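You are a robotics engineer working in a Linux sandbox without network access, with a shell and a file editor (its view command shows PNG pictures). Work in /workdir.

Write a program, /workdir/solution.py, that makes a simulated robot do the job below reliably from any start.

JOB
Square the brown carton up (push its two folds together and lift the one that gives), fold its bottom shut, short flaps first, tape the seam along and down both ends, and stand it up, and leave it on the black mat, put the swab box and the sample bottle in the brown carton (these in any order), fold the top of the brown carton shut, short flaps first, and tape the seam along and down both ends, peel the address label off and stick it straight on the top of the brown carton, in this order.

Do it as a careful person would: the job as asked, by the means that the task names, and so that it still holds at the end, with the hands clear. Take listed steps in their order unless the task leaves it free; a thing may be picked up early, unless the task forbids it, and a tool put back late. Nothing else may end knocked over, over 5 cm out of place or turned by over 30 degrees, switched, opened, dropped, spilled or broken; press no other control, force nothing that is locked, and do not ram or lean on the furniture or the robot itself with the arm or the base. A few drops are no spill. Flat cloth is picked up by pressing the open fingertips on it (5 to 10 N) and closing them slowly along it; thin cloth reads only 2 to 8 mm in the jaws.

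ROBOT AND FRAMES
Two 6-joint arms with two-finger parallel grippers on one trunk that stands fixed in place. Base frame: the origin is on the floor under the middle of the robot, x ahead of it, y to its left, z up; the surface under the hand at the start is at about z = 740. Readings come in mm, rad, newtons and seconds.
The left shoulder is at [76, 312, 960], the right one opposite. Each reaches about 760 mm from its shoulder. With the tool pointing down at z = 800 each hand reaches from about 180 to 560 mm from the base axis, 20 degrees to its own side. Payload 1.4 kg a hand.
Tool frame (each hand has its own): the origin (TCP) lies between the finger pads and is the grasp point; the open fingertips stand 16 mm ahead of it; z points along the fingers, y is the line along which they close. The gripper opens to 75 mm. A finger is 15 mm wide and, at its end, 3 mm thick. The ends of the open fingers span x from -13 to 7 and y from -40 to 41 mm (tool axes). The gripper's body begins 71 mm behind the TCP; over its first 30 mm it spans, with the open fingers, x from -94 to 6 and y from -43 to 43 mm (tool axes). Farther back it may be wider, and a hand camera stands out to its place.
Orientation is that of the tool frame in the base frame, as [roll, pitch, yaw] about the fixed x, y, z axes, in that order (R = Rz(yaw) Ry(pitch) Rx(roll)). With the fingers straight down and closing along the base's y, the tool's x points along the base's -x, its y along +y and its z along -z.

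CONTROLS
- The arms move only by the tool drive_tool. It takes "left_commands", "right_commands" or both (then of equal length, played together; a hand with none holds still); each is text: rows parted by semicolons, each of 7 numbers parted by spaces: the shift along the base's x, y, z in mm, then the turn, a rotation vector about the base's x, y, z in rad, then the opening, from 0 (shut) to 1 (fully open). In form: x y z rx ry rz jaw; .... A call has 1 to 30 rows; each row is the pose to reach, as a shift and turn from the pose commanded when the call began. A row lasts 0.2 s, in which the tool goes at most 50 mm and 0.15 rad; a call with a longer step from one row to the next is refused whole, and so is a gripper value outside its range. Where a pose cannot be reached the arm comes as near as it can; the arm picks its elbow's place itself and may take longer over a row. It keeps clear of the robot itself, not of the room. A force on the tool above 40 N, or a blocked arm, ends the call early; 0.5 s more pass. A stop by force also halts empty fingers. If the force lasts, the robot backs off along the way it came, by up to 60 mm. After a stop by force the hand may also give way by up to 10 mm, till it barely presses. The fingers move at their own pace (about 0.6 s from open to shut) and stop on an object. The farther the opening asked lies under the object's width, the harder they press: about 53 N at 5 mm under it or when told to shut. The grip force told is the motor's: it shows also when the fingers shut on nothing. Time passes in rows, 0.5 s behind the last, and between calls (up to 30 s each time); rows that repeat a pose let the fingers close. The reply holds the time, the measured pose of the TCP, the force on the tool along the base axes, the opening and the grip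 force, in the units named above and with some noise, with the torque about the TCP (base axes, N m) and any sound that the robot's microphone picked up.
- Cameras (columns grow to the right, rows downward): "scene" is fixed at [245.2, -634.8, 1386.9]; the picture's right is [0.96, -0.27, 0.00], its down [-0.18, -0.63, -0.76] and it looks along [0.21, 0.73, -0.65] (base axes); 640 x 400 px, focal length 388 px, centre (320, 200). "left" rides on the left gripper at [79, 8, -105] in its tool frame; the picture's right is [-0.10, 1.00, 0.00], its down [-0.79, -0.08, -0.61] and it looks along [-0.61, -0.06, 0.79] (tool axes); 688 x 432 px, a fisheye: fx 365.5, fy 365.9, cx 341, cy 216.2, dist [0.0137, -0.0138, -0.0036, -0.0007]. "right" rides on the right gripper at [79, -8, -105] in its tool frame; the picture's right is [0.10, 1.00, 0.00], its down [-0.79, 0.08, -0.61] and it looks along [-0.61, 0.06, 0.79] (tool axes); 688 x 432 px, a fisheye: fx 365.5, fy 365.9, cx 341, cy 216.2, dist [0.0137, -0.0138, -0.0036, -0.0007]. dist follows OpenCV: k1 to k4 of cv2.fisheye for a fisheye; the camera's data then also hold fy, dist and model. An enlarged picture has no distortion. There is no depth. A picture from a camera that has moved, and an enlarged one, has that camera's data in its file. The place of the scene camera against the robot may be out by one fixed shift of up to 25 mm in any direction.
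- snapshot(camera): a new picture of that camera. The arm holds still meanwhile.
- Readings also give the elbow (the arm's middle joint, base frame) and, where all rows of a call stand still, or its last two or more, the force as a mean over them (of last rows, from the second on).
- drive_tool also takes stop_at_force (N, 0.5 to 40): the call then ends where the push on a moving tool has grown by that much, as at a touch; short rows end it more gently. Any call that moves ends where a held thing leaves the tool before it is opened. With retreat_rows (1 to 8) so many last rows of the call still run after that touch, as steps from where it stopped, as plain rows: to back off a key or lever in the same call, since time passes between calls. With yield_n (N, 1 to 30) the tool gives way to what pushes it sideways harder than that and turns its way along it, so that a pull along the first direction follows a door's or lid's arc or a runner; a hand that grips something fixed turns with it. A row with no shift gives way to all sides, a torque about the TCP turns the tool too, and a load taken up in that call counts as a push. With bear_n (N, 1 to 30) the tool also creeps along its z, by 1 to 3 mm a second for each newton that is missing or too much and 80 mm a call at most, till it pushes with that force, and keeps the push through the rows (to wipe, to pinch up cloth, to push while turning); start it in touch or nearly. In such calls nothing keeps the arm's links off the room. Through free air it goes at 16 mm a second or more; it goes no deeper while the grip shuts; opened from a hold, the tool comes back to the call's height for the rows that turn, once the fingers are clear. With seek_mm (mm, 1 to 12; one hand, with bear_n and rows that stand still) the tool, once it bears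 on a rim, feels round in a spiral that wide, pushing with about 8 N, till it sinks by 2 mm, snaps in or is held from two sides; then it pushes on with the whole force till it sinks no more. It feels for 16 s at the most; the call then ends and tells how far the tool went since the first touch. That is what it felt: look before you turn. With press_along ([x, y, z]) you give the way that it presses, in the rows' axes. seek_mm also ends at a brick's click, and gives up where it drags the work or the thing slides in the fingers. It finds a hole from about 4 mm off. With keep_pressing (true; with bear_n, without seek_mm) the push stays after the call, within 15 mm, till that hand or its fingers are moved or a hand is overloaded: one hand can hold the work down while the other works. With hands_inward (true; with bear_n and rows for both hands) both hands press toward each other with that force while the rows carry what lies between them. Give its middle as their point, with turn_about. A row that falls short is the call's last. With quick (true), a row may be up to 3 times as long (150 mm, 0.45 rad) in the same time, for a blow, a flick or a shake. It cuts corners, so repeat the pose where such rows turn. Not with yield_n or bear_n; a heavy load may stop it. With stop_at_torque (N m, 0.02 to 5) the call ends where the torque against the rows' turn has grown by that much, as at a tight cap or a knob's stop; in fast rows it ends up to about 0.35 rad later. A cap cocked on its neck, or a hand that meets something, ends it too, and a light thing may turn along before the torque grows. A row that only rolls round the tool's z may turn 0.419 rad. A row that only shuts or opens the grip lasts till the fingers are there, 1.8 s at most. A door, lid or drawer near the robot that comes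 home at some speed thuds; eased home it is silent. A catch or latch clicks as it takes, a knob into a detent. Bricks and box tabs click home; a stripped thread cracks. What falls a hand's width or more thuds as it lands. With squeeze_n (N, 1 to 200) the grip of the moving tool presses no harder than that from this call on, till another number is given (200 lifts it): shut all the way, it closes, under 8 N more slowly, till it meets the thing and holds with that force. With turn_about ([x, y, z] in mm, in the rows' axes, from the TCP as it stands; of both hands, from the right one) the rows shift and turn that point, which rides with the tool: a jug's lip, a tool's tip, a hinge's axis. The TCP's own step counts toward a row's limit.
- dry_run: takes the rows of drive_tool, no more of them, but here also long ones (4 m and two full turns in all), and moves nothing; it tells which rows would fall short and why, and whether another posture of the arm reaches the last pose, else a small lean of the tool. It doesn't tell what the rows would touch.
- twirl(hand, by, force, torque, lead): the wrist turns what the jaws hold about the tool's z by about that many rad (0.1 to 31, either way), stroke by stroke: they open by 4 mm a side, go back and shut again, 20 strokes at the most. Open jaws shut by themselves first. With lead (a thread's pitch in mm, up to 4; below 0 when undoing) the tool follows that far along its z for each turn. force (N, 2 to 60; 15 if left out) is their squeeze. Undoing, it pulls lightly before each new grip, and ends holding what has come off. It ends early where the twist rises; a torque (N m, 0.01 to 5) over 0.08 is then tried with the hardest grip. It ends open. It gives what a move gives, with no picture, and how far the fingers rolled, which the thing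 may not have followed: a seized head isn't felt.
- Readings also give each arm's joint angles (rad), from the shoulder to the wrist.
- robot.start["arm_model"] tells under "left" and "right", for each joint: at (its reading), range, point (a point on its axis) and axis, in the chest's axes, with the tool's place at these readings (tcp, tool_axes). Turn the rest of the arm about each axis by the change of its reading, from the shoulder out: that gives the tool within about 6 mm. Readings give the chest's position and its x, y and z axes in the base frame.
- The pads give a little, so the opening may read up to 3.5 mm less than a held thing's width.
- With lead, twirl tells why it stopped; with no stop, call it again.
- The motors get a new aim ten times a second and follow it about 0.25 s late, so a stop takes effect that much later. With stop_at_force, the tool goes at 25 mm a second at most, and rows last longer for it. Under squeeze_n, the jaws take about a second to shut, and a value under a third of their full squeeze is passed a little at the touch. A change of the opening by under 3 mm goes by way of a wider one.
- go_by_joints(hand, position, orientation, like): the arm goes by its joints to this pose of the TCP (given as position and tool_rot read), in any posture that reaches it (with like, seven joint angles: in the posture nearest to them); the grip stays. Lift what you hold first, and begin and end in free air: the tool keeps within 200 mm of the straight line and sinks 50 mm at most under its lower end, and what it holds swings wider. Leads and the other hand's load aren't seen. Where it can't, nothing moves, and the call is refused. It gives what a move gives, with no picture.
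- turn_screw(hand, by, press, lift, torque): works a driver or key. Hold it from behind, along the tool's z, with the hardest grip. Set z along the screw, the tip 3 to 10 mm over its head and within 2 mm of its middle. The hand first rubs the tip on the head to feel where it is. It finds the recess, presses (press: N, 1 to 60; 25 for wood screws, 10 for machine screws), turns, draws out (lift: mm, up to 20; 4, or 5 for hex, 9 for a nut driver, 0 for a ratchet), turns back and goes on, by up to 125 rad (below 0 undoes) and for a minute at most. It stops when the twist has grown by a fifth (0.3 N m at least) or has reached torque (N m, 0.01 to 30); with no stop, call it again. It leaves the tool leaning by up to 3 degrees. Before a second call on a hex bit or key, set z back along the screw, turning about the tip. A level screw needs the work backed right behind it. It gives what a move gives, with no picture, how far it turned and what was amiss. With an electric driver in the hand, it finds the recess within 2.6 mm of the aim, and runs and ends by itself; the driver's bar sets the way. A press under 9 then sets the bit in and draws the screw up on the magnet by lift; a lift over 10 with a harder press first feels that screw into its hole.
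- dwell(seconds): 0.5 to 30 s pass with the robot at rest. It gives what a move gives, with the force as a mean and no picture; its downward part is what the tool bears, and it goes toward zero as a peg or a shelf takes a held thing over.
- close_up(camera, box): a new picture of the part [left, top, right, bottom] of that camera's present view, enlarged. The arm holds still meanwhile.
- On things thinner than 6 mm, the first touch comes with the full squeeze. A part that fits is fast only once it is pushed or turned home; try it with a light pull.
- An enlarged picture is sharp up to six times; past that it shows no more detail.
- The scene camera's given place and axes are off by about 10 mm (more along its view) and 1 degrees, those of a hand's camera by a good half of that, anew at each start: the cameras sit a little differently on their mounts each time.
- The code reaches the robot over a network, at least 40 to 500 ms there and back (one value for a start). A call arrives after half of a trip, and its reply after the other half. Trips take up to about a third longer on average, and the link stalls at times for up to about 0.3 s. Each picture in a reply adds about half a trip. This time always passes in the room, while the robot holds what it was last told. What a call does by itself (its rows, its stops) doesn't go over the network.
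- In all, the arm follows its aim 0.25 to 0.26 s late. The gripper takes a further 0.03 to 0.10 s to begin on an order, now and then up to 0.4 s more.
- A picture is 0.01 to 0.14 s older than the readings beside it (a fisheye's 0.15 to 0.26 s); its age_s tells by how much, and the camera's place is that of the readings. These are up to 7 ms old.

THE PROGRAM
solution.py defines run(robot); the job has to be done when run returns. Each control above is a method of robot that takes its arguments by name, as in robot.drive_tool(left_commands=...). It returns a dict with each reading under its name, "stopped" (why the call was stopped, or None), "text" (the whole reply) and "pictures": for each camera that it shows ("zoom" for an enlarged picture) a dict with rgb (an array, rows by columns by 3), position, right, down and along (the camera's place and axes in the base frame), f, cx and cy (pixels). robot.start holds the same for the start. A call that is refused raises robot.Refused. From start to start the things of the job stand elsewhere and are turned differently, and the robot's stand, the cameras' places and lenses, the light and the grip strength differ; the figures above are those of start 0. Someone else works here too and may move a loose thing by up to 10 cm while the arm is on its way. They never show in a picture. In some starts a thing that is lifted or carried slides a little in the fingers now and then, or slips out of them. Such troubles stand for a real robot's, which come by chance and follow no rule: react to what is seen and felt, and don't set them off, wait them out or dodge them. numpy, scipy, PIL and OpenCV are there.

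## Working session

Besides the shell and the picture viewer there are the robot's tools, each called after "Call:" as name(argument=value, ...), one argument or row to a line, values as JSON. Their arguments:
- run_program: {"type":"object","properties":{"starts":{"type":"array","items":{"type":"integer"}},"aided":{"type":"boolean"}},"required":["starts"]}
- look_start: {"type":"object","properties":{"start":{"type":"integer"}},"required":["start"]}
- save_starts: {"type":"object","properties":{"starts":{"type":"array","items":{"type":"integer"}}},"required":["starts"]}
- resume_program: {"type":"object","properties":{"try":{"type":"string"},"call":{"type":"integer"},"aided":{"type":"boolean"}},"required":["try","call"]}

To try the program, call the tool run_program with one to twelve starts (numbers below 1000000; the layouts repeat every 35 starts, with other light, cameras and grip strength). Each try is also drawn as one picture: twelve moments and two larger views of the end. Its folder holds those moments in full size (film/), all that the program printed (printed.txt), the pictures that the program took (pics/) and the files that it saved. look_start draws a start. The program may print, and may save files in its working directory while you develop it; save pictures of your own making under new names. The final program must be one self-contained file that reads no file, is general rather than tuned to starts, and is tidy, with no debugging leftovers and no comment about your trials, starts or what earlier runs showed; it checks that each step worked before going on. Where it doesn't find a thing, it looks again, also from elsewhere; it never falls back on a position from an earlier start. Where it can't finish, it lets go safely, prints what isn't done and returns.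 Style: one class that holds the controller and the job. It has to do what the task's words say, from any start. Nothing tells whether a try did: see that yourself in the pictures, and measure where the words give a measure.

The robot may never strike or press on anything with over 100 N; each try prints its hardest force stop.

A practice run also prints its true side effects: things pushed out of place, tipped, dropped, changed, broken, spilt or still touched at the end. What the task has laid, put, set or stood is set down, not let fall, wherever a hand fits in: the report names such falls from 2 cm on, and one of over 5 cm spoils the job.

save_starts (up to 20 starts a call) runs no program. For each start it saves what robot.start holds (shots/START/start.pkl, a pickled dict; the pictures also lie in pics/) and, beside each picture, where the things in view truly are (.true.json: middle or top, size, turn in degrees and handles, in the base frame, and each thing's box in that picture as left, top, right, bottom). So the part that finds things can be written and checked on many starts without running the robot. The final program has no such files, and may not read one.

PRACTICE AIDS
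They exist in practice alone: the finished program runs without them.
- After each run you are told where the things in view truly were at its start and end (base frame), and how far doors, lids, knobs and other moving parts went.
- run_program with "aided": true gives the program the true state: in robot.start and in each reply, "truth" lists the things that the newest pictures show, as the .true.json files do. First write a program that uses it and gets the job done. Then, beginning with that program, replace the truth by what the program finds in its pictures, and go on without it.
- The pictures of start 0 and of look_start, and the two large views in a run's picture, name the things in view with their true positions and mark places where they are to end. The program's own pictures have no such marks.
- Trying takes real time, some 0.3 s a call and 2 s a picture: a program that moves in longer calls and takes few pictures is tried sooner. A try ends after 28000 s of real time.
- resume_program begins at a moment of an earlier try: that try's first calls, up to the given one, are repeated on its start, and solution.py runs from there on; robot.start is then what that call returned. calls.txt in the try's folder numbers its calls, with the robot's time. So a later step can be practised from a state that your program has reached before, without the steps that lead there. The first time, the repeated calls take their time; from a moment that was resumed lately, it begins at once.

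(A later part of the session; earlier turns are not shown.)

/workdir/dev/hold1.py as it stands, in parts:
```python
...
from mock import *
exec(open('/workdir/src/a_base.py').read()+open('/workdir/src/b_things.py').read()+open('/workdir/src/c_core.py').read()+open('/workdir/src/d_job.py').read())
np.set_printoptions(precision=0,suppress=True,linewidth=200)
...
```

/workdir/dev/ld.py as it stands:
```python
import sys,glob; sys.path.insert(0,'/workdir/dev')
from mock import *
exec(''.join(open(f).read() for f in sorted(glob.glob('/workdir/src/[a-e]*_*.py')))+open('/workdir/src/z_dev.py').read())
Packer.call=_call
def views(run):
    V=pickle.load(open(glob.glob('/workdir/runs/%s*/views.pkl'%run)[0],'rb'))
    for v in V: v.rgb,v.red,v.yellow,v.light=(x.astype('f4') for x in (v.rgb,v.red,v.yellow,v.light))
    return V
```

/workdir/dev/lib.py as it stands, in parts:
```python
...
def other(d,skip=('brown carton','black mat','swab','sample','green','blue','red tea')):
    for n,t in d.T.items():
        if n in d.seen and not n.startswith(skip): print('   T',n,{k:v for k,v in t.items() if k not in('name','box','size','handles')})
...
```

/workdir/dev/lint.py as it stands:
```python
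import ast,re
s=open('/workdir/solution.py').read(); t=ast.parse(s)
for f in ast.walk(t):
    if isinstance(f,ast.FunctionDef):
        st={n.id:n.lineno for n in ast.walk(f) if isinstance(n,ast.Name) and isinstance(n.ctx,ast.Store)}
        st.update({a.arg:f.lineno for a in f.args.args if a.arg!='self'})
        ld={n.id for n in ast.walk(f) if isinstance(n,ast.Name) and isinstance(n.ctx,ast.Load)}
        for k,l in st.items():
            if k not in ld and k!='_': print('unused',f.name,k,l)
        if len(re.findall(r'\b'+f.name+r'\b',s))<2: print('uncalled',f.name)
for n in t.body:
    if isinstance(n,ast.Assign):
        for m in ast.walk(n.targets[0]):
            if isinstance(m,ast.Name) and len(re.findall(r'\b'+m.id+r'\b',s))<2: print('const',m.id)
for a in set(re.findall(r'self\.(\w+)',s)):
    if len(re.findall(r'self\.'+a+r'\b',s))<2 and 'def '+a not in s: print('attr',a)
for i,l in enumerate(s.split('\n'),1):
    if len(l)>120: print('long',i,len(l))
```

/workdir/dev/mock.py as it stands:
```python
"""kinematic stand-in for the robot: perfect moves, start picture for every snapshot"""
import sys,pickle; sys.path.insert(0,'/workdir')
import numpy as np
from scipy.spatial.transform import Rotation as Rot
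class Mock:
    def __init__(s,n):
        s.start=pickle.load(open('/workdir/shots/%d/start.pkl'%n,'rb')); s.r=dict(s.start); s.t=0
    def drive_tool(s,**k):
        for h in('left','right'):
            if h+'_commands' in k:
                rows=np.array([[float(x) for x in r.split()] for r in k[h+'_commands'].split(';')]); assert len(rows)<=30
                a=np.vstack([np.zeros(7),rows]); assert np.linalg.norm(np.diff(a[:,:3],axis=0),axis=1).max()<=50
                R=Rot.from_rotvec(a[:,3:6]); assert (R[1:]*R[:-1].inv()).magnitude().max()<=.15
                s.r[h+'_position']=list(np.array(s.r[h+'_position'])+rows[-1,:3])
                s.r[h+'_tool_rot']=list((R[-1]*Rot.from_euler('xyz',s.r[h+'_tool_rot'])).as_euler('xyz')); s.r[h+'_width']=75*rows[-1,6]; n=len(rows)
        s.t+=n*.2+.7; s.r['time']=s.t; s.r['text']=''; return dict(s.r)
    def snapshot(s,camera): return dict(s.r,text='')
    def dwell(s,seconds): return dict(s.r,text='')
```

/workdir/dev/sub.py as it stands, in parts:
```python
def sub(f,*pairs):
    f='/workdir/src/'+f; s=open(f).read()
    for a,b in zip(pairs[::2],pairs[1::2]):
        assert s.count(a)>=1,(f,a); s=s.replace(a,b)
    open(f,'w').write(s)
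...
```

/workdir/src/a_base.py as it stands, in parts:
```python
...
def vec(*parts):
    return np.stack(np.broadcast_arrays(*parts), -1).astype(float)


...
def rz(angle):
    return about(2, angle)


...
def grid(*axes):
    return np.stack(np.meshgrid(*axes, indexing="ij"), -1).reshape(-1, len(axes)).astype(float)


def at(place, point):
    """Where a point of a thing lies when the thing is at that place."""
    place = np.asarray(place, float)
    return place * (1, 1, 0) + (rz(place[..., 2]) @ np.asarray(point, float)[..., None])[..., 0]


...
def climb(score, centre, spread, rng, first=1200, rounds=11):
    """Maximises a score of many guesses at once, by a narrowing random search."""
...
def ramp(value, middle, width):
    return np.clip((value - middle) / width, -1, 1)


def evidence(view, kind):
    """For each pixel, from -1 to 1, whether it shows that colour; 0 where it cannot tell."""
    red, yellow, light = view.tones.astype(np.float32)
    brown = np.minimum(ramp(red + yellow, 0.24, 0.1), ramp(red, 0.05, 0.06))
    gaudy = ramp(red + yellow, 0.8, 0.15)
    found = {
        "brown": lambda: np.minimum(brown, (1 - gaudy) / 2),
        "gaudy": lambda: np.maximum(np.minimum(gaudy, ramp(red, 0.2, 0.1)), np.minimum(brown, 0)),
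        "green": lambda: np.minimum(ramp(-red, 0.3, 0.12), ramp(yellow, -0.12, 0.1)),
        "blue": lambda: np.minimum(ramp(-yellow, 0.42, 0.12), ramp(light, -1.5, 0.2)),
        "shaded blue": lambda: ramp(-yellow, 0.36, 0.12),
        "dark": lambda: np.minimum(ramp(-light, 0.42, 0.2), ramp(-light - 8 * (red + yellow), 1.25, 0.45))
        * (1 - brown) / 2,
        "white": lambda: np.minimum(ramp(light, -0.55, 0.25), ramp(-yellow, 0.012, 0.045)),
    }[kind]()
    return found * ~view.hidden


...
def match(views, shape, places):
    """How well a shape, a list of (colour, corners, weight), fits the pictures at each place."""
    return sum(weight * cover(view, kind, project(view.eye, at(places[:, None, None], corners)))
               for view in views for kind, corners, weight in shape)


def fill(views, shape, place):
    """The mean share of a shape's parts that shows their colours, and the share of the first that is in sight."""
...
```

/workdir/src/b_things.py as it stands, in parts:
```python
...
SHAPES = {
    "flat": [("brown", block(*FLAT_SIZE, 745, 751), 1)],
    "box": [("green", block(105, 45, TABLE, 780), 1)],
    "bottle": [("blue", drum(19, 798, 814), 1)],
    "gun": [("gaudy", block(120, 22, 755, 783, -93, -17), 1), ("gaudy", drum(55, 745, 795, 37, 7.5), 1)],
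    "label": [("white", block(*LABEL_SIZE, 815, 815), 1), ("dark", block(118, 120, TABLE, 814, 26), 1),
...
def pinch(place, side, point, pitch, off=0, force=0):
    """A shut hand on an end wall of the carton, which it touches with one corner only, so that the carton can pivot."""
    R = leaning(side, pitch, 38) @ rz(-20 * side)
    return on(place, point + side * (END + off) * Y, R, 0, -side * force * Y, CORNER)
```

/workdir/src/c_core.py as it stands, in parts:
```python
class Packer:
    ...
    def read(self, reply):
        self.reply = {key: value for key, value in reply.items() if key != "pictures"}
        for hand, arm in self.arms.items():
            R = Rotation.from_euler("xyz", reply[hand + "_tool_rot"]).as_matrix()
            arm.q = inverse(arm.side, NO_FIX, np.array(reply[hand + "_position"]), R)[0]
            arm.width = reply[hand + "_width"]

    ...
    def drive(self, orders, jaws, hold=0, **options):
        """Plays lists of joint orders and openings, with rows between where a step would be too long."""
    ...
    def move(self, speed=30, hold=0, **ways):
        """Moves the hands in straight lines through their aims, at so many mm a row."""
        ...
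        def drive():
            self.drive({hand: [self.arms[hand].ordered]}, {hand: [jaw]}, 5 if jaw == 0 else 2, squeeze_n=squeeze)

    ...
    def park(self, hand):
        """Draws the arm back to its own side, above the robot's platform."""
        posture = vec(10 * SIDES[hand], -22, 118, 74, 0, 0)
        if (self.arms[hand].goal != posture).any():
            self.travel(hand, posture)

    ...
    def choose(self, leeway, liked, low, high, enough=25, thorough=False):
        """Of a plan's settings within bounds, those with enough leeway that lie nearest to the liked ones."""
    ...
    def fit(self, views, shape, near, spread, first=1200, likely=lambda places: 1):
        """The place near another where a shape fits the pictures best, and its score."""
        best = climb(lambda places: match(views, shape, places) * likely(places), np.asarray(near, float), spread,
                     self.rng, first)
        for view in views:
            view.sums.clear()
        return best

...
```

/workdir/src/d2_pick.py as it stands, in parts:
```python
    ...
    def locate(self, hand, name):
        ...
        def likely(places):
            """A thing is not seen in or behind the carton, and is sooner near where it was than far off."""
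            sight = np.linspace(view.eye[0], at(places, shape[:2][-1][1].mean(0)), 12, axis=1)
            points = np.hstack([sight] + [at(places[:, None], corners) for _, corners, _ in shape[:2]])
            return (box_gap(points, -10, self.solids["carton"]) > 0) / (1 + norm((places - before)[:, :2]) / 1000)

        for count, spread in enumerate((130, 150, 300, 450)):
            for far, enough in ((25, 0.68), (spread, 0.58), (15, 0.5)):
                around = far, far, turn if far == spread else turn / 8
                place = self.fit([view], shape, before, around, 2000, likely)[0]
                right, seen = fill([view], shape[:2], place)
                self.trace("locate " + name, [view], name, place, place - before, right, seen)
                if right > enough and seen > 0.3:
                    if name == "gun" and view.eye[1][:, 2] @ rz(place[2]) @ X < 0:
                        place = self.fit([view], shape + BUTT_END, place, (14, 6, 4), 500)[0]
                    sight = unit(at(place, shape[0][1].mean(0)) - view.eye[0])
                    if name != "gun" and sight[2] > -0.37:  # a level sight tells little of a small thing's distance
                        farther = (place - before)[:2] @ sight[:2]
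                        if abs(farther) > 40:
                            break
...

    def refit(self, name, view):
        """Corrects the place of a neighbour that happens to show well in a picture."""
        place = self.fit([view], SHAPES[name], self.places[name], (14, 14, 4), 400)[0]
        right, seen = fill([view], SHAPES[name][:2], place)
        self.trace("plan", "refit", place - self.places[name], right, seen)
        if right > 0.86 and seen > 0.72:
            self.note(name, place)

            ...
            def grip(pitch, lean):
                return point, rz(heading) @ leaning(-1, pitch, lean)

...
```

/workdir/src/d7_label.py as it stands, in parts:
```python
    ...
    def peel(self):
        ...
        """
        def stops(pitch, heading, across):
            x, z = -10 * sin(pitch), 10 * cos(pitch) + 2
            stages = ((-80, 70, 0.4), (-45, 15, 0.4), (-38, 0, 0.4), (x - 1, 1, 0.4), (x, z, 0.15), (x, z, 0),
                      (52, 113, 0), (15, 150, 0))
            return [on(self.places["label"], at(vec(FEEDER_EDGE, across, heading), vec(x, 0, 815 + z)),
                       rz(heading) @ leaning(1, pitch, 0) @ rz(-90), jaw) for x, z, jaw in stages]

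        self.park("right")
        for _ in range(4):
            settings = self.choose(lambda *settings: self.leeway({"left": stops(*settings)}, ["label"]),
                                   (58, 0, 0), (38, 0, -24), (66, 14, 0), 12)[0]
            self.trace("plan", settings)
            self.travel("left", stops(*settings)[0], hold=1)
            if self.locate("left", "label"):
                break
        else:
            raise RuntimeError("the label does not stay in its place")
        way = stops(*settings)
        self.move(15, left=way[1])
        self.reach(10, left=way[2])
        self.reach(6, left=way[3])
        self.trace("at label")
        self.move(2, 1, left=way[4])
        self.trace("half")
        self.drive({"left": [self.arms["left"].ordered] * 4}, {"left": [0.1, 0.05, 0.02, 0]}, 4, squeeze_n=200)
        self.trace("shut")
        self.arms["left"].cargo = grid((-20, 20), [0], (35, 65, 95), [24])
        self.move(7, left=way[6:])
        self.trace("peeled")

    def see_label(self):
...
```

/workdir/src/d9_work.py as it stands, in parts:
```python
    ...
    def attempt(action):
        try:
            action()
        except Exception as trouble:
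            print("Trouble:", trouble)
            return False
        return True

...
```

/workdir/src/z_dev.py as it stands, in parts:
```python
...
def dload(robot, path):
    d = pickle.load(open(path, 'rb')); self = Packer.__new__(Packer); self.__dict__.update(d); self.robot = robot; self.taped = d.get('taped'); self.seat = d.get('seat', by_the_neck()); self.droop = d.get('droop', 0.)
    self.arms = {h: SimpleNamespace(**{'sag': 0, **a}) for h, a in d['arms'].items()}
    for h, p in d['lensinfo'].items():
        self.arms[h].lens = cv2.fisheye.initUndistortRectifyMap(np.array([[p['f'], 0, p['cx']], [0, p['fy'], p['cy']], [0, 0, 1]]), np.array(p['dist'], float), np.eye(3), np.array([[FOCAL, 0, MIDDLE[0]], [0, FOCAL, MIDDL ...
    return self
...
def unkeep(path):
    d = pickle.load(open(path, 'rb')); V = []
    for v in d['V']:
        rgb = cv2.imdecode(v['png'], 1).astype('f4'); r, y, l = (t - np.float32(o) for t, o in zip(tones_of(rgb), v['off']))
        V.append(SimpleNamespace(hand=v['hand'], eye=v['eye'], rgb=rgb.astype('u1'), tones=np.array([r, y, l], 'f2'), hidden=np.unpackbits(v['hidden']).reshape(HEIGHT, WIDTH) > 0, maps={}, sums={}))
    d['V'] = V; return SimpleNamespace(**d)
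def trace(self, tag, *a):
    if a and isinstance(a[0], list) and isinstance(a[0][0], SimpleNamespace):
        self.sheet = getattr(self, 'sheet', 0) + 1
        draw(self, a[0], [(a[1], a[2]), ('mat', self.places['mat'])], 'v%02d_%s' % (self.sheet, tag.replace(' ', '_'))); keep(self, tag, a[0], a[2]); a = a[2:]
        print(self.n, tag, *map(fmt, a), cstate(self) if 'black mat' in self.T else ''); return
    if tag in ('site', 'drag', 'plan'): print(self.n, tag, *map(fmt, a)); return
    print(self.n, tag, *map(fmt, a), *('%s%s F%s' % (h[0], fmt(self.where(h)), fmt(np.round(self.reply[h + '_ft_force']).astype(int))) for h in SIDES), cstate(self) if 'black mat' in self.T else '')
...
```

View /workdir/view/a.png

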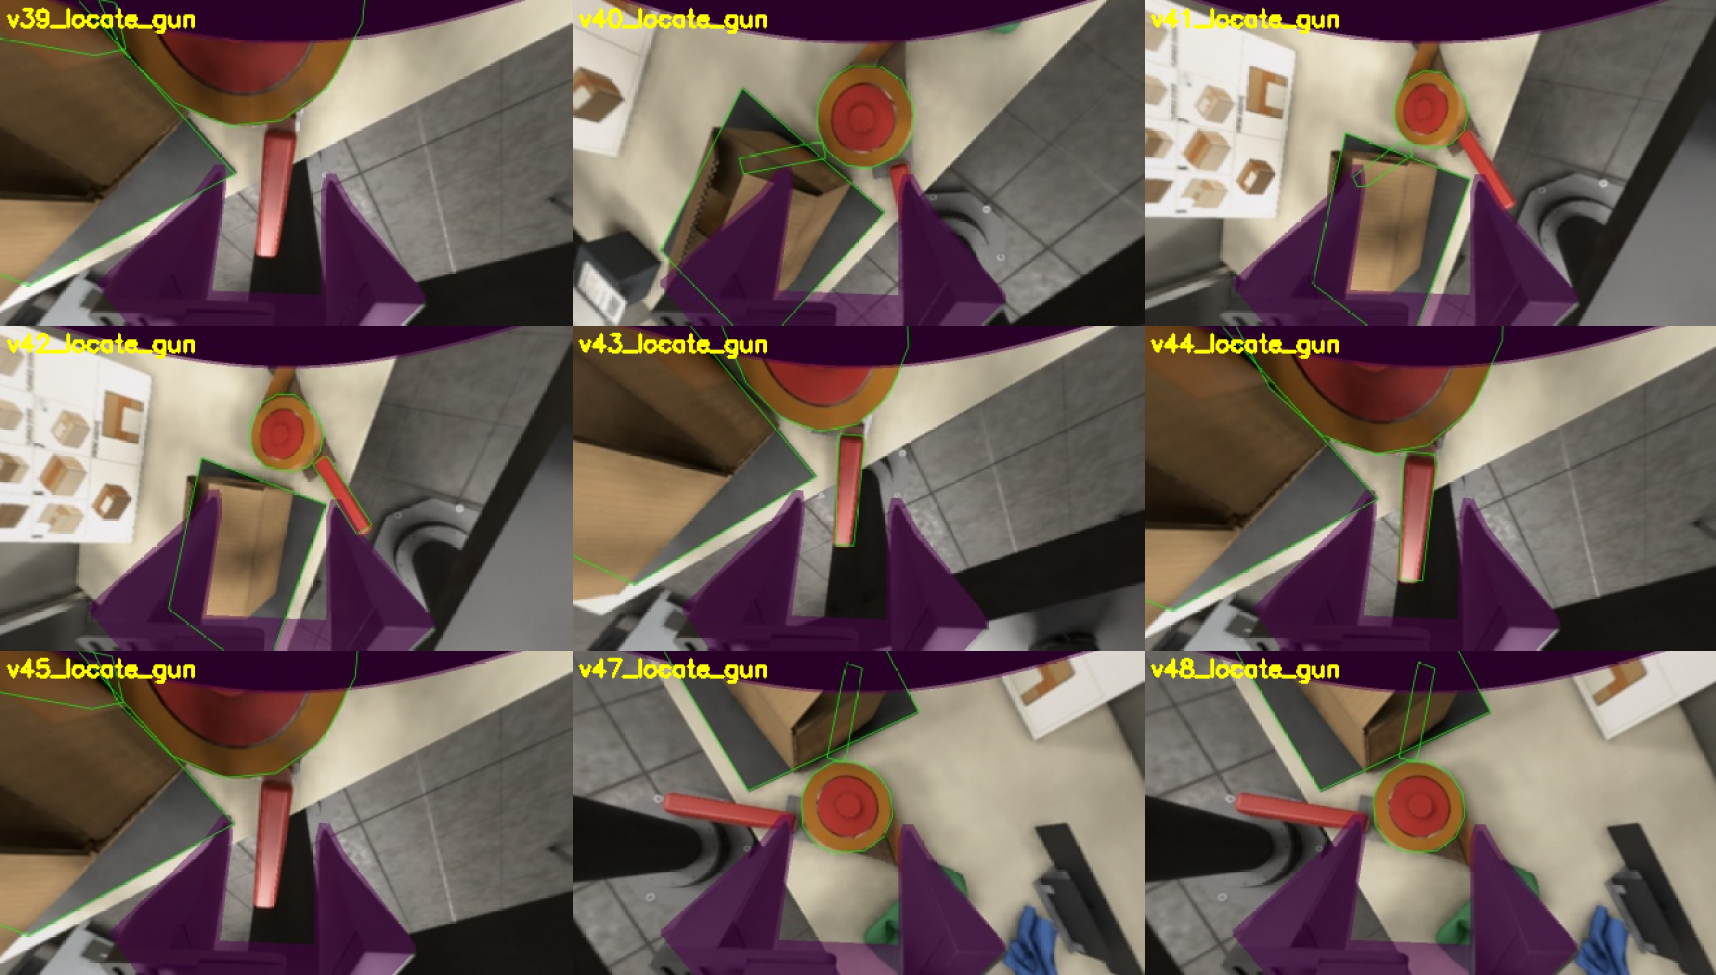

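```bash
cd /workdir; nproc; cat > dev/guntest.py <<'EOF'
exec(open("/workdir/dev/ld.py").read())
import multiprocessing as mp, random, re
old_evidence = evidence
def new_evidence(view, kind):
    e = old_evidence(view, kind)
    if kind == 'gaudy':
        red, yellow, light = view.tones.astype(np.float32)
        e = np.maximum(e, np.minimum(ramp(red, 0.15, 0.06), ramp(red - yellow, 0.22, 0.08)) * ~view.hidden)
    return e
files = sorted(glob.glob('/workdir/runs/1[01][0-9]_*/k*_locate_gun.pkl'))
random.seed(1); other = [f for f in files if '112_start209' not in f]; random.shuffle(other)
files = other[:200] + [f for f in files if '112_start209' in f][::3]
def job(f):
    global evidence
    k = unkeep(f)
    if 'red tape gun' not in k.T: return None
    t, p = k.T['red tape gun']
    out = []
    for ev in (old_evidence, new_evidence):
        evidence = ev; rng = np.random.default_rng(0); v = k.V[0]; v.sums = {}
        place = climb(lambda P: match([v], SHAPES['gun'], P), k.place + (3, -3, 2), (25, 25, 22), rng, 800)[0]
        out.append((place, fill([v], SHAPES['gun'], place)))
    return f, k.place, out, (p[0], p[1], t['yaw'])
with mp.Pool(8) as pool: R = [r for r in pool.map(job, files) if r]
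pickle.dump(R, open('/tmp/gt.pkl', 'wb'))
A = np.array([[*o[0][0], *o[0][1], *o[1][0], *o[1][1]] for f, k, o, t in R]); is209 = np.array(['112_start209' in r[0] for r in R])
np.set_printoptions(precision=2)
print('old right pct', np.percentile(A[~is209, 3], (0, 2, 5, 10, 50))); print('new right pct', np.percentile(A[~is209, 8], (0, 2, 5, 10, 50)))
d = A[:, 5:8] - A[:, :3]; print('diff pct', np.percentile(np.abs(d[~is209]), (50, 90, 98, 100), axis=0))
for r, a, x in zip(R, A, d):
    if '112_start209' in r[0] or np.abs(x).max() > 3 or a[8] < .75: print(r[0][14:], a[:5].round(2), x.round(1), a[8].round(2))
EOF
time OMP_NUM_THREADS=1 OPENBLAS_NUM_THREADS=1 timeout 300 python3 dev/guntest.py
```

```text
2
old right pct [0.13 0.18 0.31 0.48 0.93]
new right pct [0.13 0.2  0.4  0.48 0.96]
diff pct [[ 0.21  0.35  0.24]
 [ 1.23  1.38  0.69]
 [ 3.36  3.51  2.28]
 [ 5.67 15.73 23.9 ]]
103_start108/k93_locate_gun.pkl [ 292.05 -313.15  110.67    0.13    0.58] [-2.5  0.9 -4.4] 0.37
103_start108/k85_locate_gun.pkl [ 310.94 -266.95  161.56    0.48    0.63] [ 0.  -0.  -0.1] 0.49
101_start91/k44_locate_gun.pkl [ 384.29 -224.45  -36.58    0.97    0.93] [-4.5  0.3 -1.2] 0.96
103_start108/k34_locate_gun.pkl [ 240.89 -244.09  -43.88    0.51    0.13] [ 0.9  2.6 -3.8] 0.78
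101_start101/k93_locate_gun.pkl [ 248.81 -173.3   209.17    0.66    0.84] [ 0.  0. -0.] 0.72
103_start108/k77_locate_gun.pkl [ 295.   -293.48  113.11    0.46    0.64] [0.1 0.  0.4] 0.47
103_start108/k83_locate_gun.pkl [ 301.59 -236.2   210.95    0.48    1.05] [-0. -0.  0.] 0.48
101_start86/k06_locate_gun.pkl [ 689.86 -443.87   11.23    0.94    0.96] [ 5.7 -5.3 -2.6] 0.96
101_start101/k103_locate_gun.pkl [364.18 -37.78 272.73   0.24   0.55] [0. 0. 0.] 0.24
103_start108/k72_locate_gun.pkl [ 310.55 -267.72  161.53    0.48    0.65] [ 0.  -0.1  0.1] 0.48
101_start101/k141_locate_gun.pkl [364.47 -32.34 265.03   0.18   0.78] [ 0.  -0.1 -0. ] 0.18
103_start108/k90_locate_gun.pkl [ 281.99 -298.26   87.96    0.49    1.03] [0.1 0.  0. ] 0.5
101_start101/k56_locate_gun.pkl [346.08 -41.82 282.33   0.27   0.48] [ 0.  -0.2  0. ] 0.26
103_start121/k06_locate_gun.pkl [ 694.16 -440.95   11.56    0.95    1.02] [ 1.5 -5.4 -2.3] 0.96
103_start108/k76_locate_gun.pkl [ 235.39 -262.48  348.94    0.47    0.08] [  3.8  15.7 -23.9] 0.7
103_start108/k38_locate_gun.pkl [ 279.81 -296.95   91.47    0.36    0.43] [-1.8 -0.2  0.9] 0.45
101_start101/k137_locate_gun.pkl [386.66 -30.4  270.98   0.19   1.04] [ 0.1 -0.   0.1] 0.2
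101_start101/k101_locate_gun.pkl [ 246.43 -169.69  213.4     0.47    1.05] [ 0.1 -0.   0. ] 0.47
101_start101/k110_locate_gun.pkl [ 243.47 -216.35  129.79    0.77    0.44] [-3.4  5.3 -0.7] 0.96
101_start101/k94_locate_gun.pkl [ 244.87 -170.39  214.12    0.48    1.04] [-0.1  0.   0.1] 0.48
103_start108/k104_locate_gun.pkl [ 244.98 -240.33  -46.97    0.53    1.04] [-0.1 -0.6  0.6] 0.62
101_start101/k125_locate_gun.pkl [ 244.81 -171.88  209.42    0.59    1.05] [ 0.1 -0.  -0. ] 0.64
103_start108/k43_locate_gun.pkl [ 309.42 -261.94  169.13    0.58    1.03] [0. 0. 0.] 0.58
101_start101/k105_locate_gun.pkl [386.99 -62.93 189.46   0.4    1.04] [0. 0. 0.] 0.4
101_start101/k65_locate_gun.pkl [358.3  -97.67 287.8    0.13   0.74] [-0.5  0.7  0.1] 0.13
103_start105/k07_locate_gun.pkl [ 525.54 -359.62    4.81    0.95    0.87] [-4.9 -1.9 -0.8] 0.95
103_start108/k50_locate_gun.pkl [ 301.09 -238.53  209.74    0.56    1.03] [0. 0. 0.] 0.56
101_start101/k142_locate_gun.pkl [ 382.8  -354.1   302.7     0.44    0.72] [-3.2  3.5 -0.2] 0.46
103_start108/k23_locate_gun.pkl [ 278.71 -298.82   85.85    0.48    0.  ] [ 0.1 -0.   0.1] 0.48
101_start101/k96_locate_gun.pkl [ 242.82 -216.57  128.6     0.64    0.89] [-0.9  3.1 -0.6] 0.88
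103_start108/k88_locate_gun.pkl [ 313.48 -260.14  173.89    0.47    0.56] [ 0.1 -0.1  0. ] 0.47
103_start108/k62_locate_gun.pkl [ 302.71 -236.3   209.99    0.5     1.04] [ 0.1  0.1 -0.1] 0.5
103_start108/k21_locate_gun.pkl [ 279.08 -224.94 -111.46    0.2     0.4 ] [-0.2  0.4 -0.2] 0.38
103_start108/k35_locate_gun.pkl [ 282.74 -301.23   97.42    0.31    0.81] [-0.6  0.4  0.2] 0.42
101_start101/k84_locate_gun.pkl [ 251.47 -177.26  201.92    0.51    0.97] [ 2.3 -0.4  0. ] 0.52
103_start108/k44_locate_gun.pkl [ 298.92 -239.09  211.99    0.47    1.03] [-0.4 -0.3  0.3] 0.5
101_start101/k117_locate_gun.pkl [391.99 -35.95 242.55   0.25   1.03] [0. 0. 0.] 0.25
103_start108/k52_locate_gun.pkl [ 301.17 -238.58  209.69    0.56    1.03] [-0.   0.1  0.1] 0.56
103_start108/k102_locate_gun.pkl [ 290.44 -295.28  110.1     0.46    0.  ] [-0.   0.   0.1] 0.46
101_start101/k135_locate_gun.pkl [365.17 -29.85 261.57   0.13   1.03] [0. 0. 0.] 0.13
101_start101/k102_locate_gun.pkl [352.89 -33.55 259.88   0.14   0.74] [0. 0. 0.] 0.14
112_start209/k06_locate_gun.pkl [ 510.91 -273.51    6.56    0.97    0.92] [ 0.2 -0.9 -0.5] 0.98
112_start209/k101_locate_gun.pkl [ 522.18 -242.21   30.03    0.95    0.98] [ 0.1 -1.  -0.4] 0.97
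112_start209/k15_locate_gun.pkl [ 386.5  -216.99  -36.93    0.68    1.03] [-0.  -0.1 -0.2] 0.98
112_start209/k35_locate_gun.pkl [ 383.14 -213.42  -37.27    0.96    0.96] [-0.3 -1.4 -0.6] 0.97
112_start209/k38_locate_gun.pkl [ 386.09 -217.92  -36.55    0.68    1.03] [-0.1 -0.2 -0.3] 0.97
112_start209/k41_locate_gun.pkl [ 421.41 -195.43 -104.76    0.47    1.04] [-0.4  0.3  0.5] 0.47
112_start209/k44_locate_gun.pkl [ 386.14 -215.87  -36.24    0.67    1.03] [-0.2 -0.2 -0.3] 0.97
112_start209/k48_locate_gun.pkl [ 423.47 -195.94 -106.97    0.56    0.76] [-0.   0.1  0. ] 0.56
112_start209/k51_locate_gun.pkl [ 385.46 -216.9   -36.25    0.65    0.97] [-0.1  0.4 -0.4] 0.96
112_start209/k54_locate_gun.pkl [ 383.95 -216.99  -36.84    0.81    1.03] [ 0.1 -0.3 -0.2] 0.99
112_start209/k57_locate_gun.pkl [ 419.64 -195.69 -102.92    0.47    0.79] [ 0.2  0.  -0.2] 0.48
112_start209/k60_locate_gun.pkl [ 436.85 -197.5  -133.06    0.69    1.03] [-0.1  0.  -0. ] 0.76
112_start209/k64_locate_gun.pkl [ 385.2  -217.88  -37.64    0.97    0.87] [ 2.2 -2.3 -0.2] 0.98
112_start209/k67_locate_gun.pkl [ 383.19 -214.75  -36.49    0.67    1.03] [-0.1 -0.2 -0.2] 0.98
112_start209/k70_locate_gun.pkl [ 416.59 -191.96 -101.98    0.47    1.  ] [-1.4 -0.1  2.2] 0.47
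112_start209/k73_locate_gun.pkl [ 382.99 -215.    -36.36    0.65    1.03] [-0.  -0.1 -0.2] 0.97
112_start209/k77_locate_gun.pkl [ 420.4  -194.01 -105.79    0.47    0.85] [ 0.1 -0.  -0.2] 0.47
112_start209/k80_locate_gun.pkl [ 383.77 -215.63  -38.31    0.93    1.03] [-2.7  1.3 -0.3] 0.96
112_start209/k83_locate_gun.pkl [ 385.64 -214.29  -36.63    0.8     1.03] [-0.1 -0.1 -0.2] 0.98
112_start209/k86_locate_gun.pkl [ 439.95 -199.72 -132.81    0.79    0.64] [0.1 0.  0. ] 0.79
112_start209/k89_locate_gun.pkl [ 385.87 -215.32  -36.77    0.79    1.03] [-0.  -0.2 -0.1] 0.98
112_start209/k92_locate_gun.pkl [ 419.82 -194.63 -102.25    0.46    0.41] [-0. -0. -0.] 0.46
112_start209/k95_locate_gun.pkl [ 440.23 -196.28 -133.76    0.79    1.04] [-0.1  0.   0.1] 0.79
112_start209/k98_locate_gun.pkl [ 386.68 -215.94  -37.57    0.97    0.98] [-0.6 -0.4 -0.2] 0.97
real	0m15.107s
user	0m28.135s
sys	0m1.245s
```

```bash
cd /workdir; cat dev/sub.py; python3 - <<'EOF'
exec(open('/workdir/dev/sub.py').read())
sub('a_base.py', '''    gaudy = ramp(red + yellow, 0.8, 0.15)
''', '''    gaudy = ramp(red + yellow, 0.8, 0.15)
    pink = np.minimum(ramp(red, 0.15, 0.06), ramp(red - yellow, 0.22, 0.08))  # red with a glare on it
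''', '''lambda: np.maximum(np.minimum(gaudy, ramp(red, 0.2, 0.1)), np.minimum(brown, 0)),''',
'''lambda: np.max([np.minimum(gaudy, ramp(red, 0.2, 0.1)), pink, np.minimum(brown, 0)], 0),''')
sub('d2_pick.py', '''                right, seen = fill([view], shape[:2], place)
                self.trace("locate "''', '''                if name == "gun" and far == spread:
                    place = self.swing(view, place, likely)
                right, seen = fill([view], shape[:2], place)
                self.trace("locate "''',
'''    def refit(self, name, view):''', '''    def swing(self, view, place, likely):
        """The gun's roll outweighs its handle in a wide search, so the handle is sought all round the roll."""
        shape, yaws = SHAPES["gun"], place[2] + np.arange(-180, 180, 3)
        roll = shape[1][1].mean(0)
        places = np.c_[(at(place, roll) - rz(yaws) @ roll)[:, :2], yaws]
        best = places[(match([view], shape, places) * likely(places)).argmax()]
        return self.fit([view], shape, best, (10, 10, 5), 300, likely)[0]

    def refit(self, name, view):''')
EOF
grep -n '"gaudy"' src/*.py | cut -c1-170; cat > /tmp/t.py <<'EOF'
exec(open("/workdir/dev/ld.py").read())
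P=dload(Mock(0),'runs/112_start209/step11.pkl')
for n in (39,40,41,47,48,49,57,60,70,86,95):
    k=unkeep('runs/112_start209/k%d_locate_gun.pkl'%n); v=k.V[0]
    w=P.fit([v],SHAPES['gun'],vec(438,-200,-131),(130,130,180),2000)[0]
    s=P.swing(v,w,lambda p:1)
    print(n,w.round(),s.round(),np.round(fill([v],SHAPES['gun'],s),2).tolist())
EOF
python3 /tmp/t.py
```

```text
def sub(f,*pairs):
    f='/workdir/src/'+f; s=open(f).read()
    for a,b in zip(pairs[::2],pairs[1::2]):
        assert s.count(a)>=1,(f,a); s=s.replace(a,b)
    open(f,'w').write(s)
def between(f,a,b,new):
    f='/workdir/src/'+f; s=open(f).read(); i=s.index(a); j=s.index(b,i+1) if b else len(s)
    open(f,'w').write(s[:i]+new+s[j:])
src/a_base.py:312:        "gaudy": lambda: np.max([np.minimum(gaudy, ramp(red, 0.2, 0.1)), pink, np.minimum(brown, 0)], 0),
src/b_things.py:34:    "gun": [("gaudy", block(120, 22, 755, 783, -93, -17), 1), ("gaudy", drum(55, 745, 795, 37, 7.5), 1)],
src/b_things.py:38:BUTT_END = [("gaudy", block(24, 20, 783, 783, x, -17), weight) for x, weight in ((-141, 10), (-165, -10))]
src/d2_pick.py:120:        found = climb(lambda x: sum(cover(view, "gaudy", project(view.eye, part)[:, None]) for part in parts(x)),
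src/d2_pick.py:122:        share = fill([view], [("gaudy", parts(found)[1], 1)], ZERO)[0]
src/d2_pick.py:123:        self.trace("held gun", [view], [("gaudy", part, 1) for part in parts(found)], ZERO, found, share)
src/d5_tape.py:41:                    gaudy = sample(evidence(view, "gaudy"), pixels) > 0
39 [ 438. -201. -129.] [ 438. -201. -129.] [0.92, 0.42]
40 [ 435. -266. -257.] [ 435. -266. -257.] [0.94, 0.09]
41 [ 386. -218.  -37.] [ 386. -217.  -37.] [0.96, 0.92]
47 [ 385. -218.  -38.] [ 385. -217.  -38.] [0.96, 0.95]
48 [ 385. -217.  -38.] [ 385. -217.  -38.] [0.96, 0.96]
49 [ 436. -268. -256.] [ 385. -217. -398.] [0.96, 0.95]
57 [ 385. -218.  -37.] [ 385. -218.  -37.] [0.96, 1.06]
60 [ 437. -197. -133.] [ 383. -215.  -35.] [0.91, 0.57]
70 [ 383. -214.  -38.] [ 383. -214.  -38.] [0.96, 1.05]
86 [ 386. -216.  -37.] [ 386. -216.  -37.] [0.97, 1.03]
95 [ 386. -212.  -38.] [ 386. -212.  -38.] [0.95, 1.03]
```

```bash
cd /workdir; for f in $(ls -d runs/1[01][0-9]_*/log.txt runs/9[0-9]_*/log.txt 2>/dev/null); do grep -h -E '^[0-9]+ (at label|half|shut) ' $f | awk -v f=${f:5:14} '{s=$0; sub(/ r\(.*/,"",s); printf "%s | ", s} END {if (NR) print f}'; done | cut -c1-190 | tail -50; grep -l -E 'TROUBLE.*peel' runs/*/log.txt | head; grep -h -E 'TROUBLE.*peel' runs/*/log.txt | cut -c1-200 | tail
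```

```text
456 at label l(538 280 816) F(-1 -1 0) | 457 half l(539 280 822) F(1 0 -2) | 458 shut l(540 280 825) F(0 0 0) | 100_start52/lo
491 at label l(540 310 816) F(-1 1 1) | 492 half l(541 310 821) F(0 0 -1) | 493 shut l(544 310 826) F(0 0 1) | 100_start56/lo
590 at label l(449 326 817) F(0 0 -4) | 591 half l(450 327 822) F(-1 0 -2) | 592 shut l(451 326 825) F(0 1 -1) | 100_start59/lo
571 at label l(443 216 817) F(-1 -1 0) | 572 half l(442 215 822) F(-1 -1 -2) | 573 shut l(445 215 828) F(-1 0 1) | 100_start61/lo
453 at label l(559 308 815) F(0 1 1) | 454 half l(561 309 821) F(0 0 -1) | 455 shut l(562 308 824) F(0 -1 1) | 100_start63/lo
457 at label l(531 209 816) F(0 0 1) | 458 half l(529 209 816) F(0 0 -2) | 459 shut l(534 208 825) F(0 1 1) | 100_start65/lo
687 at label l(470 304 816) F(0 0 -2) | 688 half l(470 304 822) F(0 0 -2) | 689 shut l(472 304 827) F(-2 0 3) | 100_start66/lo
573 at label l(588 322 816) F(1 0 -1) | 574 half l(589 321 823) F(1 1 -2) | 575 shut l(591 322 826) F(-1 0 1) | 100_start69/lo
535 at label l(469 302 816) F(-1 0 -1) | 536 half l(471 304 823) F(1 0 -2) | 537 shut l(473 304 826) F(-1 0 2) | 101_start101/l
500 at label l(587 320 815) F(1 0 -2) | 501 half l(588 319 821) F(1 0 -2) | 502 shut l(591 319 827) F(2 0 1) | 101_start104/l
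463 at label l(483 290 816) F(-2 0 2) | 464 half l(484 290 820) F(-1 0 -1) | 465 shut l(486 291 825) F(0 0 1) | 101_start41/lo
436 at label l(592 273 815) F(-2 0 1) | 437 half l(593 273 820) F(2 0 -2) | 438 shut l(596 273 825) F(0 0 0) | 101_start72/lo
461 at label l(539 225 815) F(1 0 2) | 462 half l(538 225 817) F(0 0 -1) | 463 shut l(543 224 826) F(1 1 1) | 101_start75/lo
455 at label l(584 180 817) F(-1 0 2) | 456 half l(585 180 821) F(0 0 -2) | 457 shut l(588 179 828) F(0 1 2) | 101_start82/lo
507 at label l(492 190 816) F(-2 0 0) | 508 half l(492 189 821) F(2 0 -2) | 509 shut l(495 189 826) F(0 1 0) | 101_start88/lo
463 at label l(543 310 816) F(-1 -1 2) | 464 half l(543 309 820) F(0 0 -2) | 465 shut l(545 308 826) F(-1 1 0) | 101_start91/lo
523 at label l(445 324 816) F(0 1 2) | 524 half l(445 324 820) F(-1 -1 -3) | 525 shut l(448 323 825) F(-2 0 1) | 101_start94/lo
504 at label l(447 218 816) F(-1 -2 2) | 505 half l(446 217 818) F(-1 0 -2) | 506 shut l(449 217 824) F(-1 -1 2) | 101_start96/lo
486 at label l(552 244 817) F(-2 0 2) | 487 half l(552 244 823) F(-1 0 -1) | 488 shut l(554 243 826) F(-1 0 0) | 103_start105/l
450 at label l(570 225 815) F(0 0 0) | 451 half l(571 224 820) F(0 0 -1) | 452 shut l(574 224 825) F(-2 0 2) | 103_start106/l
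453 at label l(591 178 815) F(-1 -1 1) | 454 half l(592 177 819) F(1 0 -1) | 455 shut l(593 178 823) F(-2 -1 1) | 103_start109/l
508 at label l(483 289 817) F(-1 1 2) | 509 half l(484 289 822) F(1 0 -2) | 510 shut l(486 289 824) F(0 0 0) | 103_start111/l
453 at label l(529 239 817) F(-2 1 1) | 454 half l(529 239 822) F(0 -1 -2) | 455 shut l(531 239 827) F(-1 1 2) | 103_start112/l
496 at label l(542 287 816) F(0 1 1) | 497 half l(542 288 820) F(1 -1 -1) | 498 shut l(545 287 826) F(-1 1 1) | 103_start113/l
517 at label l(469 305 815) F(1 -1 0) | 518 half l(467 304 819) F(-1 -1 -2) | 535 at label l(473 308 816) F(-1 -1 1) | 536 half l(474 308 822) F(-1 0 -2) | 537 shut l(476 309 825) F(1 1 0) |
471 at label l(582 207 816) F(-1 0 -1) | 472 half l(580 207 817) F(-2 0 -2) | 473 shut l(586 206 828) F(-1 0 2) | 106_start116/l
484 at label l(559 220 817) F(-1 0 1) | 485 half l(560 220 822) F(-2 -1 -1) | 486 shut l(563 219 826) F(0 -1 1) | 106_start118/l
534 at label l(520 210 816) F(1 -1 0) | 535 half l(521 210 820) F(0 0 -1) | 536 shut l(522 210 825) F(0 0 0) | 106_start119/l
470 at label l(588 269 817) F(-1 0 1) | 471 half l(586 269 815) F(-2 0 -2) | 472 shut l(592 270 824) F(0 0 1) | 106_start120/l
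480 at label l(604 188 816) F(-3 0 1) | 481 half l(604 187 820) F(0 0 -1) | 482 shut l(606 186 825) F(0 0 1) | 106_start124/l
455 at label l(583 202 817) F(-1 0 1) | 456 half l(583 202 821) F(1 0 -1) | 457 shut l(586 202 826) F(-1 1 1) | 106_start125/l
659 at label l(519 261 815) F(-1 0 1) | 660 half l(519 262 818) F(-1 0 -1) | 661 shut l(522 261 825) F(-1 1 1) | 106_start127/l
467 at label l(540 224 815) F(0 0 -1) | 468 half l(539 224 820) F(-1 -1 -1) | 488 at label l(542 219 816) F(0 0 0) | 489 half l(543 219 821) F(0 1 -2) | 490 shut l(545 218 827) F(-2 0 3) | 1
460 at label l(521 217 816) F(-1 1 1) | 461 half l(519 217 819) F(-1 1 -1) | 481 at label l(523 218 815) F(-1 0 1) | 482 half l(524 218 820) F(1 1 -2) | 483 shut l(527 218 826) F(-1 0 2) | 1
507 at label l(503 225 817) F(-1 -1 0) | 508 half l(504 226 820) F(1 0 -1) | 509 shut l(506 225 826) F(-1 0 1) | 106_start134/l
466 at label l(590 167 816) F(0 0 0) | 467 half l(590 167 820) F(0 -1 -2) | 468 shut l(593 167 826) F(-2 0 2) | 106_start138/l
519 at label l(567 123 817) F(-2 0 0) | 520 half l(567 124 820) F(1 -1 -1) | 521 shut l(570 123 827) F(-1 0 0) | 107_start130/l
465 at label l(582 179 815) F(1 0 1) | 466 half l(582 179 820) F(0 0 -1) | 467 shut l(584 178 825) F(-2 0 2) | 109_start152/l
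516 at label l(666 133 816) F(1 0 0) | 517 half l(663 132 817) F(0 0 -2) | 518 shut l(668 130 828) F(-2 0 2) | 109_start156/l
485 at label l(535 281 815) F(-1 0 1) | 486 half l(535 280 821) F(1 0 -2) | 487 shut l(538 280 826) F(0 0 1) | 109_start157/l
508 at label l(497 191 817) F(-2 0 1) | 509 half l(498 191 821) F(0 0 -1) | 510 shut l(500 190 826) F(0 0 -1) | 109_start158/l
509 at label l(541 310 816) F(-2 -1 2) | 510 half l(542 310 820) F(1 0 -1) | 511 shut l(545 309 826) F(-1 0 1) | 109_start161/l
508 at label l(446 326 817) F(-1 0 2) | 509 half l(447 327 823) F(0 0 -2) | 510 shut l(449 326 826) F(-1 0 1) | 109_start164/l
528 at label l(446 216 816) F(-1 -1 -1) | 529 half l(444 216 817) F(-1 -1 -1) | 530 shut l(448 216 823) F(-1 -1 -1) | 109_start166/l
470 at label l(555 309 815) F(-1 -1 1) | 471 half l(557 307 821) F(0 0 -1) | 472 shut l(560 308 827) F(-1 0 0) | 109_start168/l
486 at label l(529 208 816) F(0 0 0) | 487 half l(527 207 816) F(-2 1 -1) | 488 shut l(533 206 826) F(-1 0 2) | 109_start170/l
496 at label l(622 249 816) F(-1 0 1) | 497 half l(621 249 819) F(0 -1 -2) | 498 shut l(625 249 827) F(-4 0 3) | 109_start172/l
545 at label l(586 316 815) F(0 0 0) | 546 half l(586 315 820) F(1 0 -1) | 547 shut l(589 315 826) F(0 0 2) | 109_start174/l
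523 at label l(449 324 816) F(-2 0 3) | 524 half l(450 325 823) F(2 0 -1) | 525 shut l(452 325 825) F(1 0 0) | 112_start199/l
493 at label l(521 223 817) F(-2 0 1) | 494 half l(523 222 822) F(1 0 -2) | 495 shut l(525 222 825) F(1 0 0) | 112_start202/l
runs/088_start13/log.txt
runs/088_start4/log.txt
runs/088_start7/log.txt
runs/093_start20/log.txt
runs/101_start88/log.txt
runs/103_start136/log.txt
runs/106_start128/log.txt
runs/106_start132/log.txt
runs/109_start157/log.txt
TROUBLE peel<label RuntimeError('the label does not stay in its place')
TROUBLE peel<label RuntimeError('the label does not stay in its place')
TROUBLE drive<move<_dmove<peel<label RuntimeError('a move was cut short: stopped in row 8 (left hand): the held thing left the tool; the commanded pose is now the measured one')
TROUBLE locate<peel<label RuntimeError('the label is not in sight')
TROUBLE drive<move<_dmove<peel<label RuntimeError('a move was cut short: stopped in row 7 (left hand): the held thing left the tool; the commanded pose is now the measured one')
TROUBLE drive<move<_dmove<peel<label RuntimeError('a move was cut short: stopped in row 8 (left hand): the held thing left the tool; the commanded pose is now the measured one')
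TROUBLE drive<_ddrive<peel<label RuntimeError('a move was cut short: stopped in row 2 (left hand): the held thing left the tool; the commanded pose is now the measured one')
TROUBLE drive<_ddrive<peel<label RuntimeError('a move was cut short: stopped in row 3 (left hand): the held thing left the tool; the commanded pose is now the measured one')
TROUBLE drive<_ddrive<peel<label RuntimeError('a move was cut short: stopped in row 3 (left hand): the held thing left the tool; the commanded pose is now the measured one')
TROUBLE drive<_ddrive<move<_dmove<peel<label RuntimeError('a move was cut short: stopped in row 8 (left hand): the held thing left the tool; the commanded pose is now the measured one')
```

```bash
cd /workdir; python3 - <<'EOF'
exec(open('/workdir/dev/sub.py').read())
sub('d7_label.py', '''        self.move(2, 1, left=way[4])
        self.trace("half")
        self.drive({"left": [self.arms["left"].ordered] * 4}, {"left": [0.1, 0.05, 0.02, 0]}, 4, squeeze_n=200)
        self.trace("shut")
        self.arms["left"].cargo = grid((-20, 20), [0], (35, 65, 95), [24])
        self.move(7, left=way[6:])
''', '''        self.move(2, 1, left=way[4])
        self.trace("half")
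        if not self.attempt(pinch):
            self.grip("left", 0)
        self.trace("shut")
        self.arms["left"].cargo = grid((-20, 20), [0], (35, 65, 95), [24])
        self.move(7, left=way[6:])
''', '''        self.park("right")
        for _ in range(4):
            settings = self.choose(''', '''        def pinch():
            self.drive({"left": [self.arms["left"].ordered] * 4}, {"left": [0.1, 0.05, 0.02, 0]}, 4, squeeze_n=200)

        self.park("right")
        for _ in range(4):
            settings = self.choose(''')
EOF
grep -h -A14 -E 'TROUBLE.*_ddrive<peel' runs/106_start128/log.txt runs/106_start132/log.txt | sed 's/C[=~].*//; s/<_d[a-z]*//g' | cut -c1-150 | head -40; grep -h -A12 -E 'TROUBLE.*move<peel' runs/109_start157/log.txt runs/101_start88/log.txt | sed 's/C[=~].*//; s/<_d[a-z]*//g' | cut -c1-150
```

```text
TROUBLE drive<peel<label RuntimeError('a move was cut short: stopped in row 3 (left hand): the held thing left the tool; the commanded pose is now the
479 see (447 -73 2.7) 0 (397) (0.9 1.0) 
479 label (532 -167 -4) (81 -98 -7) (0.1 0.5) 
480 plan (59 2.1 -21) 12
483 locate label (584 241 1.0) (2.6 -0.0 1.1) 0.9 1.0 
488 at label l(542 219 816) F(0 0 0) r(235 -331 981) F(0 0 0) 
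489 half l(543 219 821) F(0 1 -2) r(235 -331 981) F(0 0 0) 
490 shut l(545 218 827) F(-2 0 3) r(235 -331 981) F(-1 0 0) 
491 peeled l(567 219 964) F(2 -1 0) r(235 -331 981) F(0 -1 0) 
496 held label (0.0 0.0 0.0) (-23 97 0.8 -9) 1.0 
499 label down l(422 -37 858) F(0 0 2) r(451 -148 918) F(-2 0 0) 
505 label free l(419 37 881) F(0 -1 0) r(448 -100 892) F(0 -1 -2) 
515 see (446 -71 2.0) 0 (373) (0.7 1.0) 
515 label (443 -77 2.5) (-4 -6 0.5) (1.0 1.0) 
DONE 15 stick the label on call 515 time 1107.6
--
TROUBLE drive<peel<label RuntimeError('a move was cut short: stopped in row 3 (left hand): the held thing left the tool; the commanded pose is now the
471 see (449 -72 2.1) 0 (364) (0.9 1.0) 
471 label (352 -2.7 25) (-95 72 23) (0.3 1.0) 
472 plan (61 5 -14) 12
475 locate label (568 228 -7) (4 2.6 2.3) 0.9 1.0 
481 at label l(523 218 815) F(-1 0 1) r(229 -327 981) F(0 0 0) 
482 half l(524 218 820) F(1 1 -2) r(229 -327 981) F(1 0 0) 
483 shut l(527 218 826) F(-1 0 2) r(229 -327 981) F(0 0 0) 
484 peeled l(549 217 962) F(2 0 -1) r(229 -327 981) F(-1 0 0) 
490 held label (0.0 0.0 0.0) (-15 96 4 -8) 1.0 
493 label down l(434 -38 859) F(0 -1 0) r(452 -146 918) F(-1 0 0) 
499 label free l(432 37 882) F(0 -1 -2) r(450 -99 893) F(3 0 0) 
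509 see (450 -71 4) 0 (365) (0.7 1.0) 
509 label (446 -75 2.2) (-4 -4 -1.4) (1.0 1.0) 
DONE 15 stick the label on call 509 time 1238.3
TROUBLE drive<move<peel<label RuntimeError('a move was cut short: stopped in row 8 (left hand): the held thing left the tool; the commanded pose is no
496 held label (0.0 0.0 0.0) (-22 104 32 -10) 1.0 
499 label down l(438 -43 855) F(0 0 3) r(468 -149 918) F(-2 0 0) 
505 label free l(430 31 877) F(1 -1 -1) r(463 -101 891) F(1 1 -1) 
515 see (461 -76 6) 0 (385) (0.8 1.0) 
515 label (459 -76 5) (-2.0 -0.1 -1.1) (1.0 1.0) 
DONE 15 stick the label on call 515 time 1324.2
END calls 519 cpu 74 time 1333.6 troubles 1 MB 281
--
TROUBLE drive<move<peel<label RuntimeError('a move was cut short: stopped in row 8 (left hand): the held thing left the tool; the commanded pose is no
518 held label (0.0 0.0 0.0) (-1.6 99 10 -11) 1.0 
522 label down l(381 -66 858) F(1 -1 1) r(377 -179 918) F(1 0 0) 
528 label free l(385 10 882) F(0 0 0) r(379 -131 892) F(0 0 -1) 
538 see (382 -107 -2.8) 0 (334) (0.7 1.0) 
538 label (380 -107 -1.7) (-2.5 0.4 1.1) (1.0 1.0) 
DONE 14 stick the label on call 538 time 1211.7
538 plan gun grip 0 (-1.9 0.0) 15
539 plan gun grip 0 (-1.9 0.0) 15
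541 locate gun (453 -379 83) (0.1 1.2 0.6) 0.8 0.8 
543 locate gun (452 -379 83) (-1.0 0.2 0.3) 0.7 0.9 
546 grip gun 22 29 l(243 322 981) F(1 0 0) r(460 -458 751) F(0 1 1) 
559 put gun (351 -359 8) l(243 322 981) F(1 0 -1) r(280 -388 820) F(1 -1 -1) 
```

```bash
cd /workdir; ./build final; python3 dev/lint.py; cp -r src backup/src_0300; cp solution.py backup/final_0300.py; diff backup/final_0135.py solution.py
```

```text
2337 solution.py
uncalled run
uncalled __init__
308a309
>     pink = np.minimum(ramp(red, 0.15, 0.06), ramp(red - yellow, 0.22, 0.08))  # red with a glare on it
311c312
<         "gaudy": lambda: np.maximum(np.minimum(gaudy, ramp(red, 0.2, 0.1)), np.minimum(brown, 0)),
---
>         "gaudy": lambda: np.max([np.minimum(gaudy, ramp(red, 0.2, 0.1)), pink, np.minimum(brown, 0)], 0),
1323a1325,1326
>                 if name == "gun" and far == spread:
>                     place = self.swing(view, place, likely)
1340a1344,1351
>     def swing(self, view, place, likely):
>         """The gun's roll outweighs its handle in a wide search, so the handle is sought all round the roll."""
>         shape, yaws = SHAPES["gun"], place[2] + np.arange(-180, 180, 3)
>         roll = shape[1][1].mean(0)
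>         places = np.c_[(at(place, roll) - rz(yaws) @ roll)[:, :2], yaws]
>         best = places[(match([view], shape, places) * likely(places)).argmax()]
>         return self.fit([view], shape, best, (10, 10, 5), 300, likely)[0]
> 
2104a2116,2118
>         def pinch():
>             self.drive({"left": [self.arms["left"].ordered] * 4}, {"left": [0.1, 0.05, 0.02, 0]}, 4, squeeze_n=200)
> 
2119c2133,2134
<         self.drive({"left": [self.arms["left"].ordered] * 4}, {"left": [0.1, 0.05, 0.02, 0]}, 4, squeeze_n=200)
---
>         if not self.attempt(pinch):
>             self.grip("left", 0)
```

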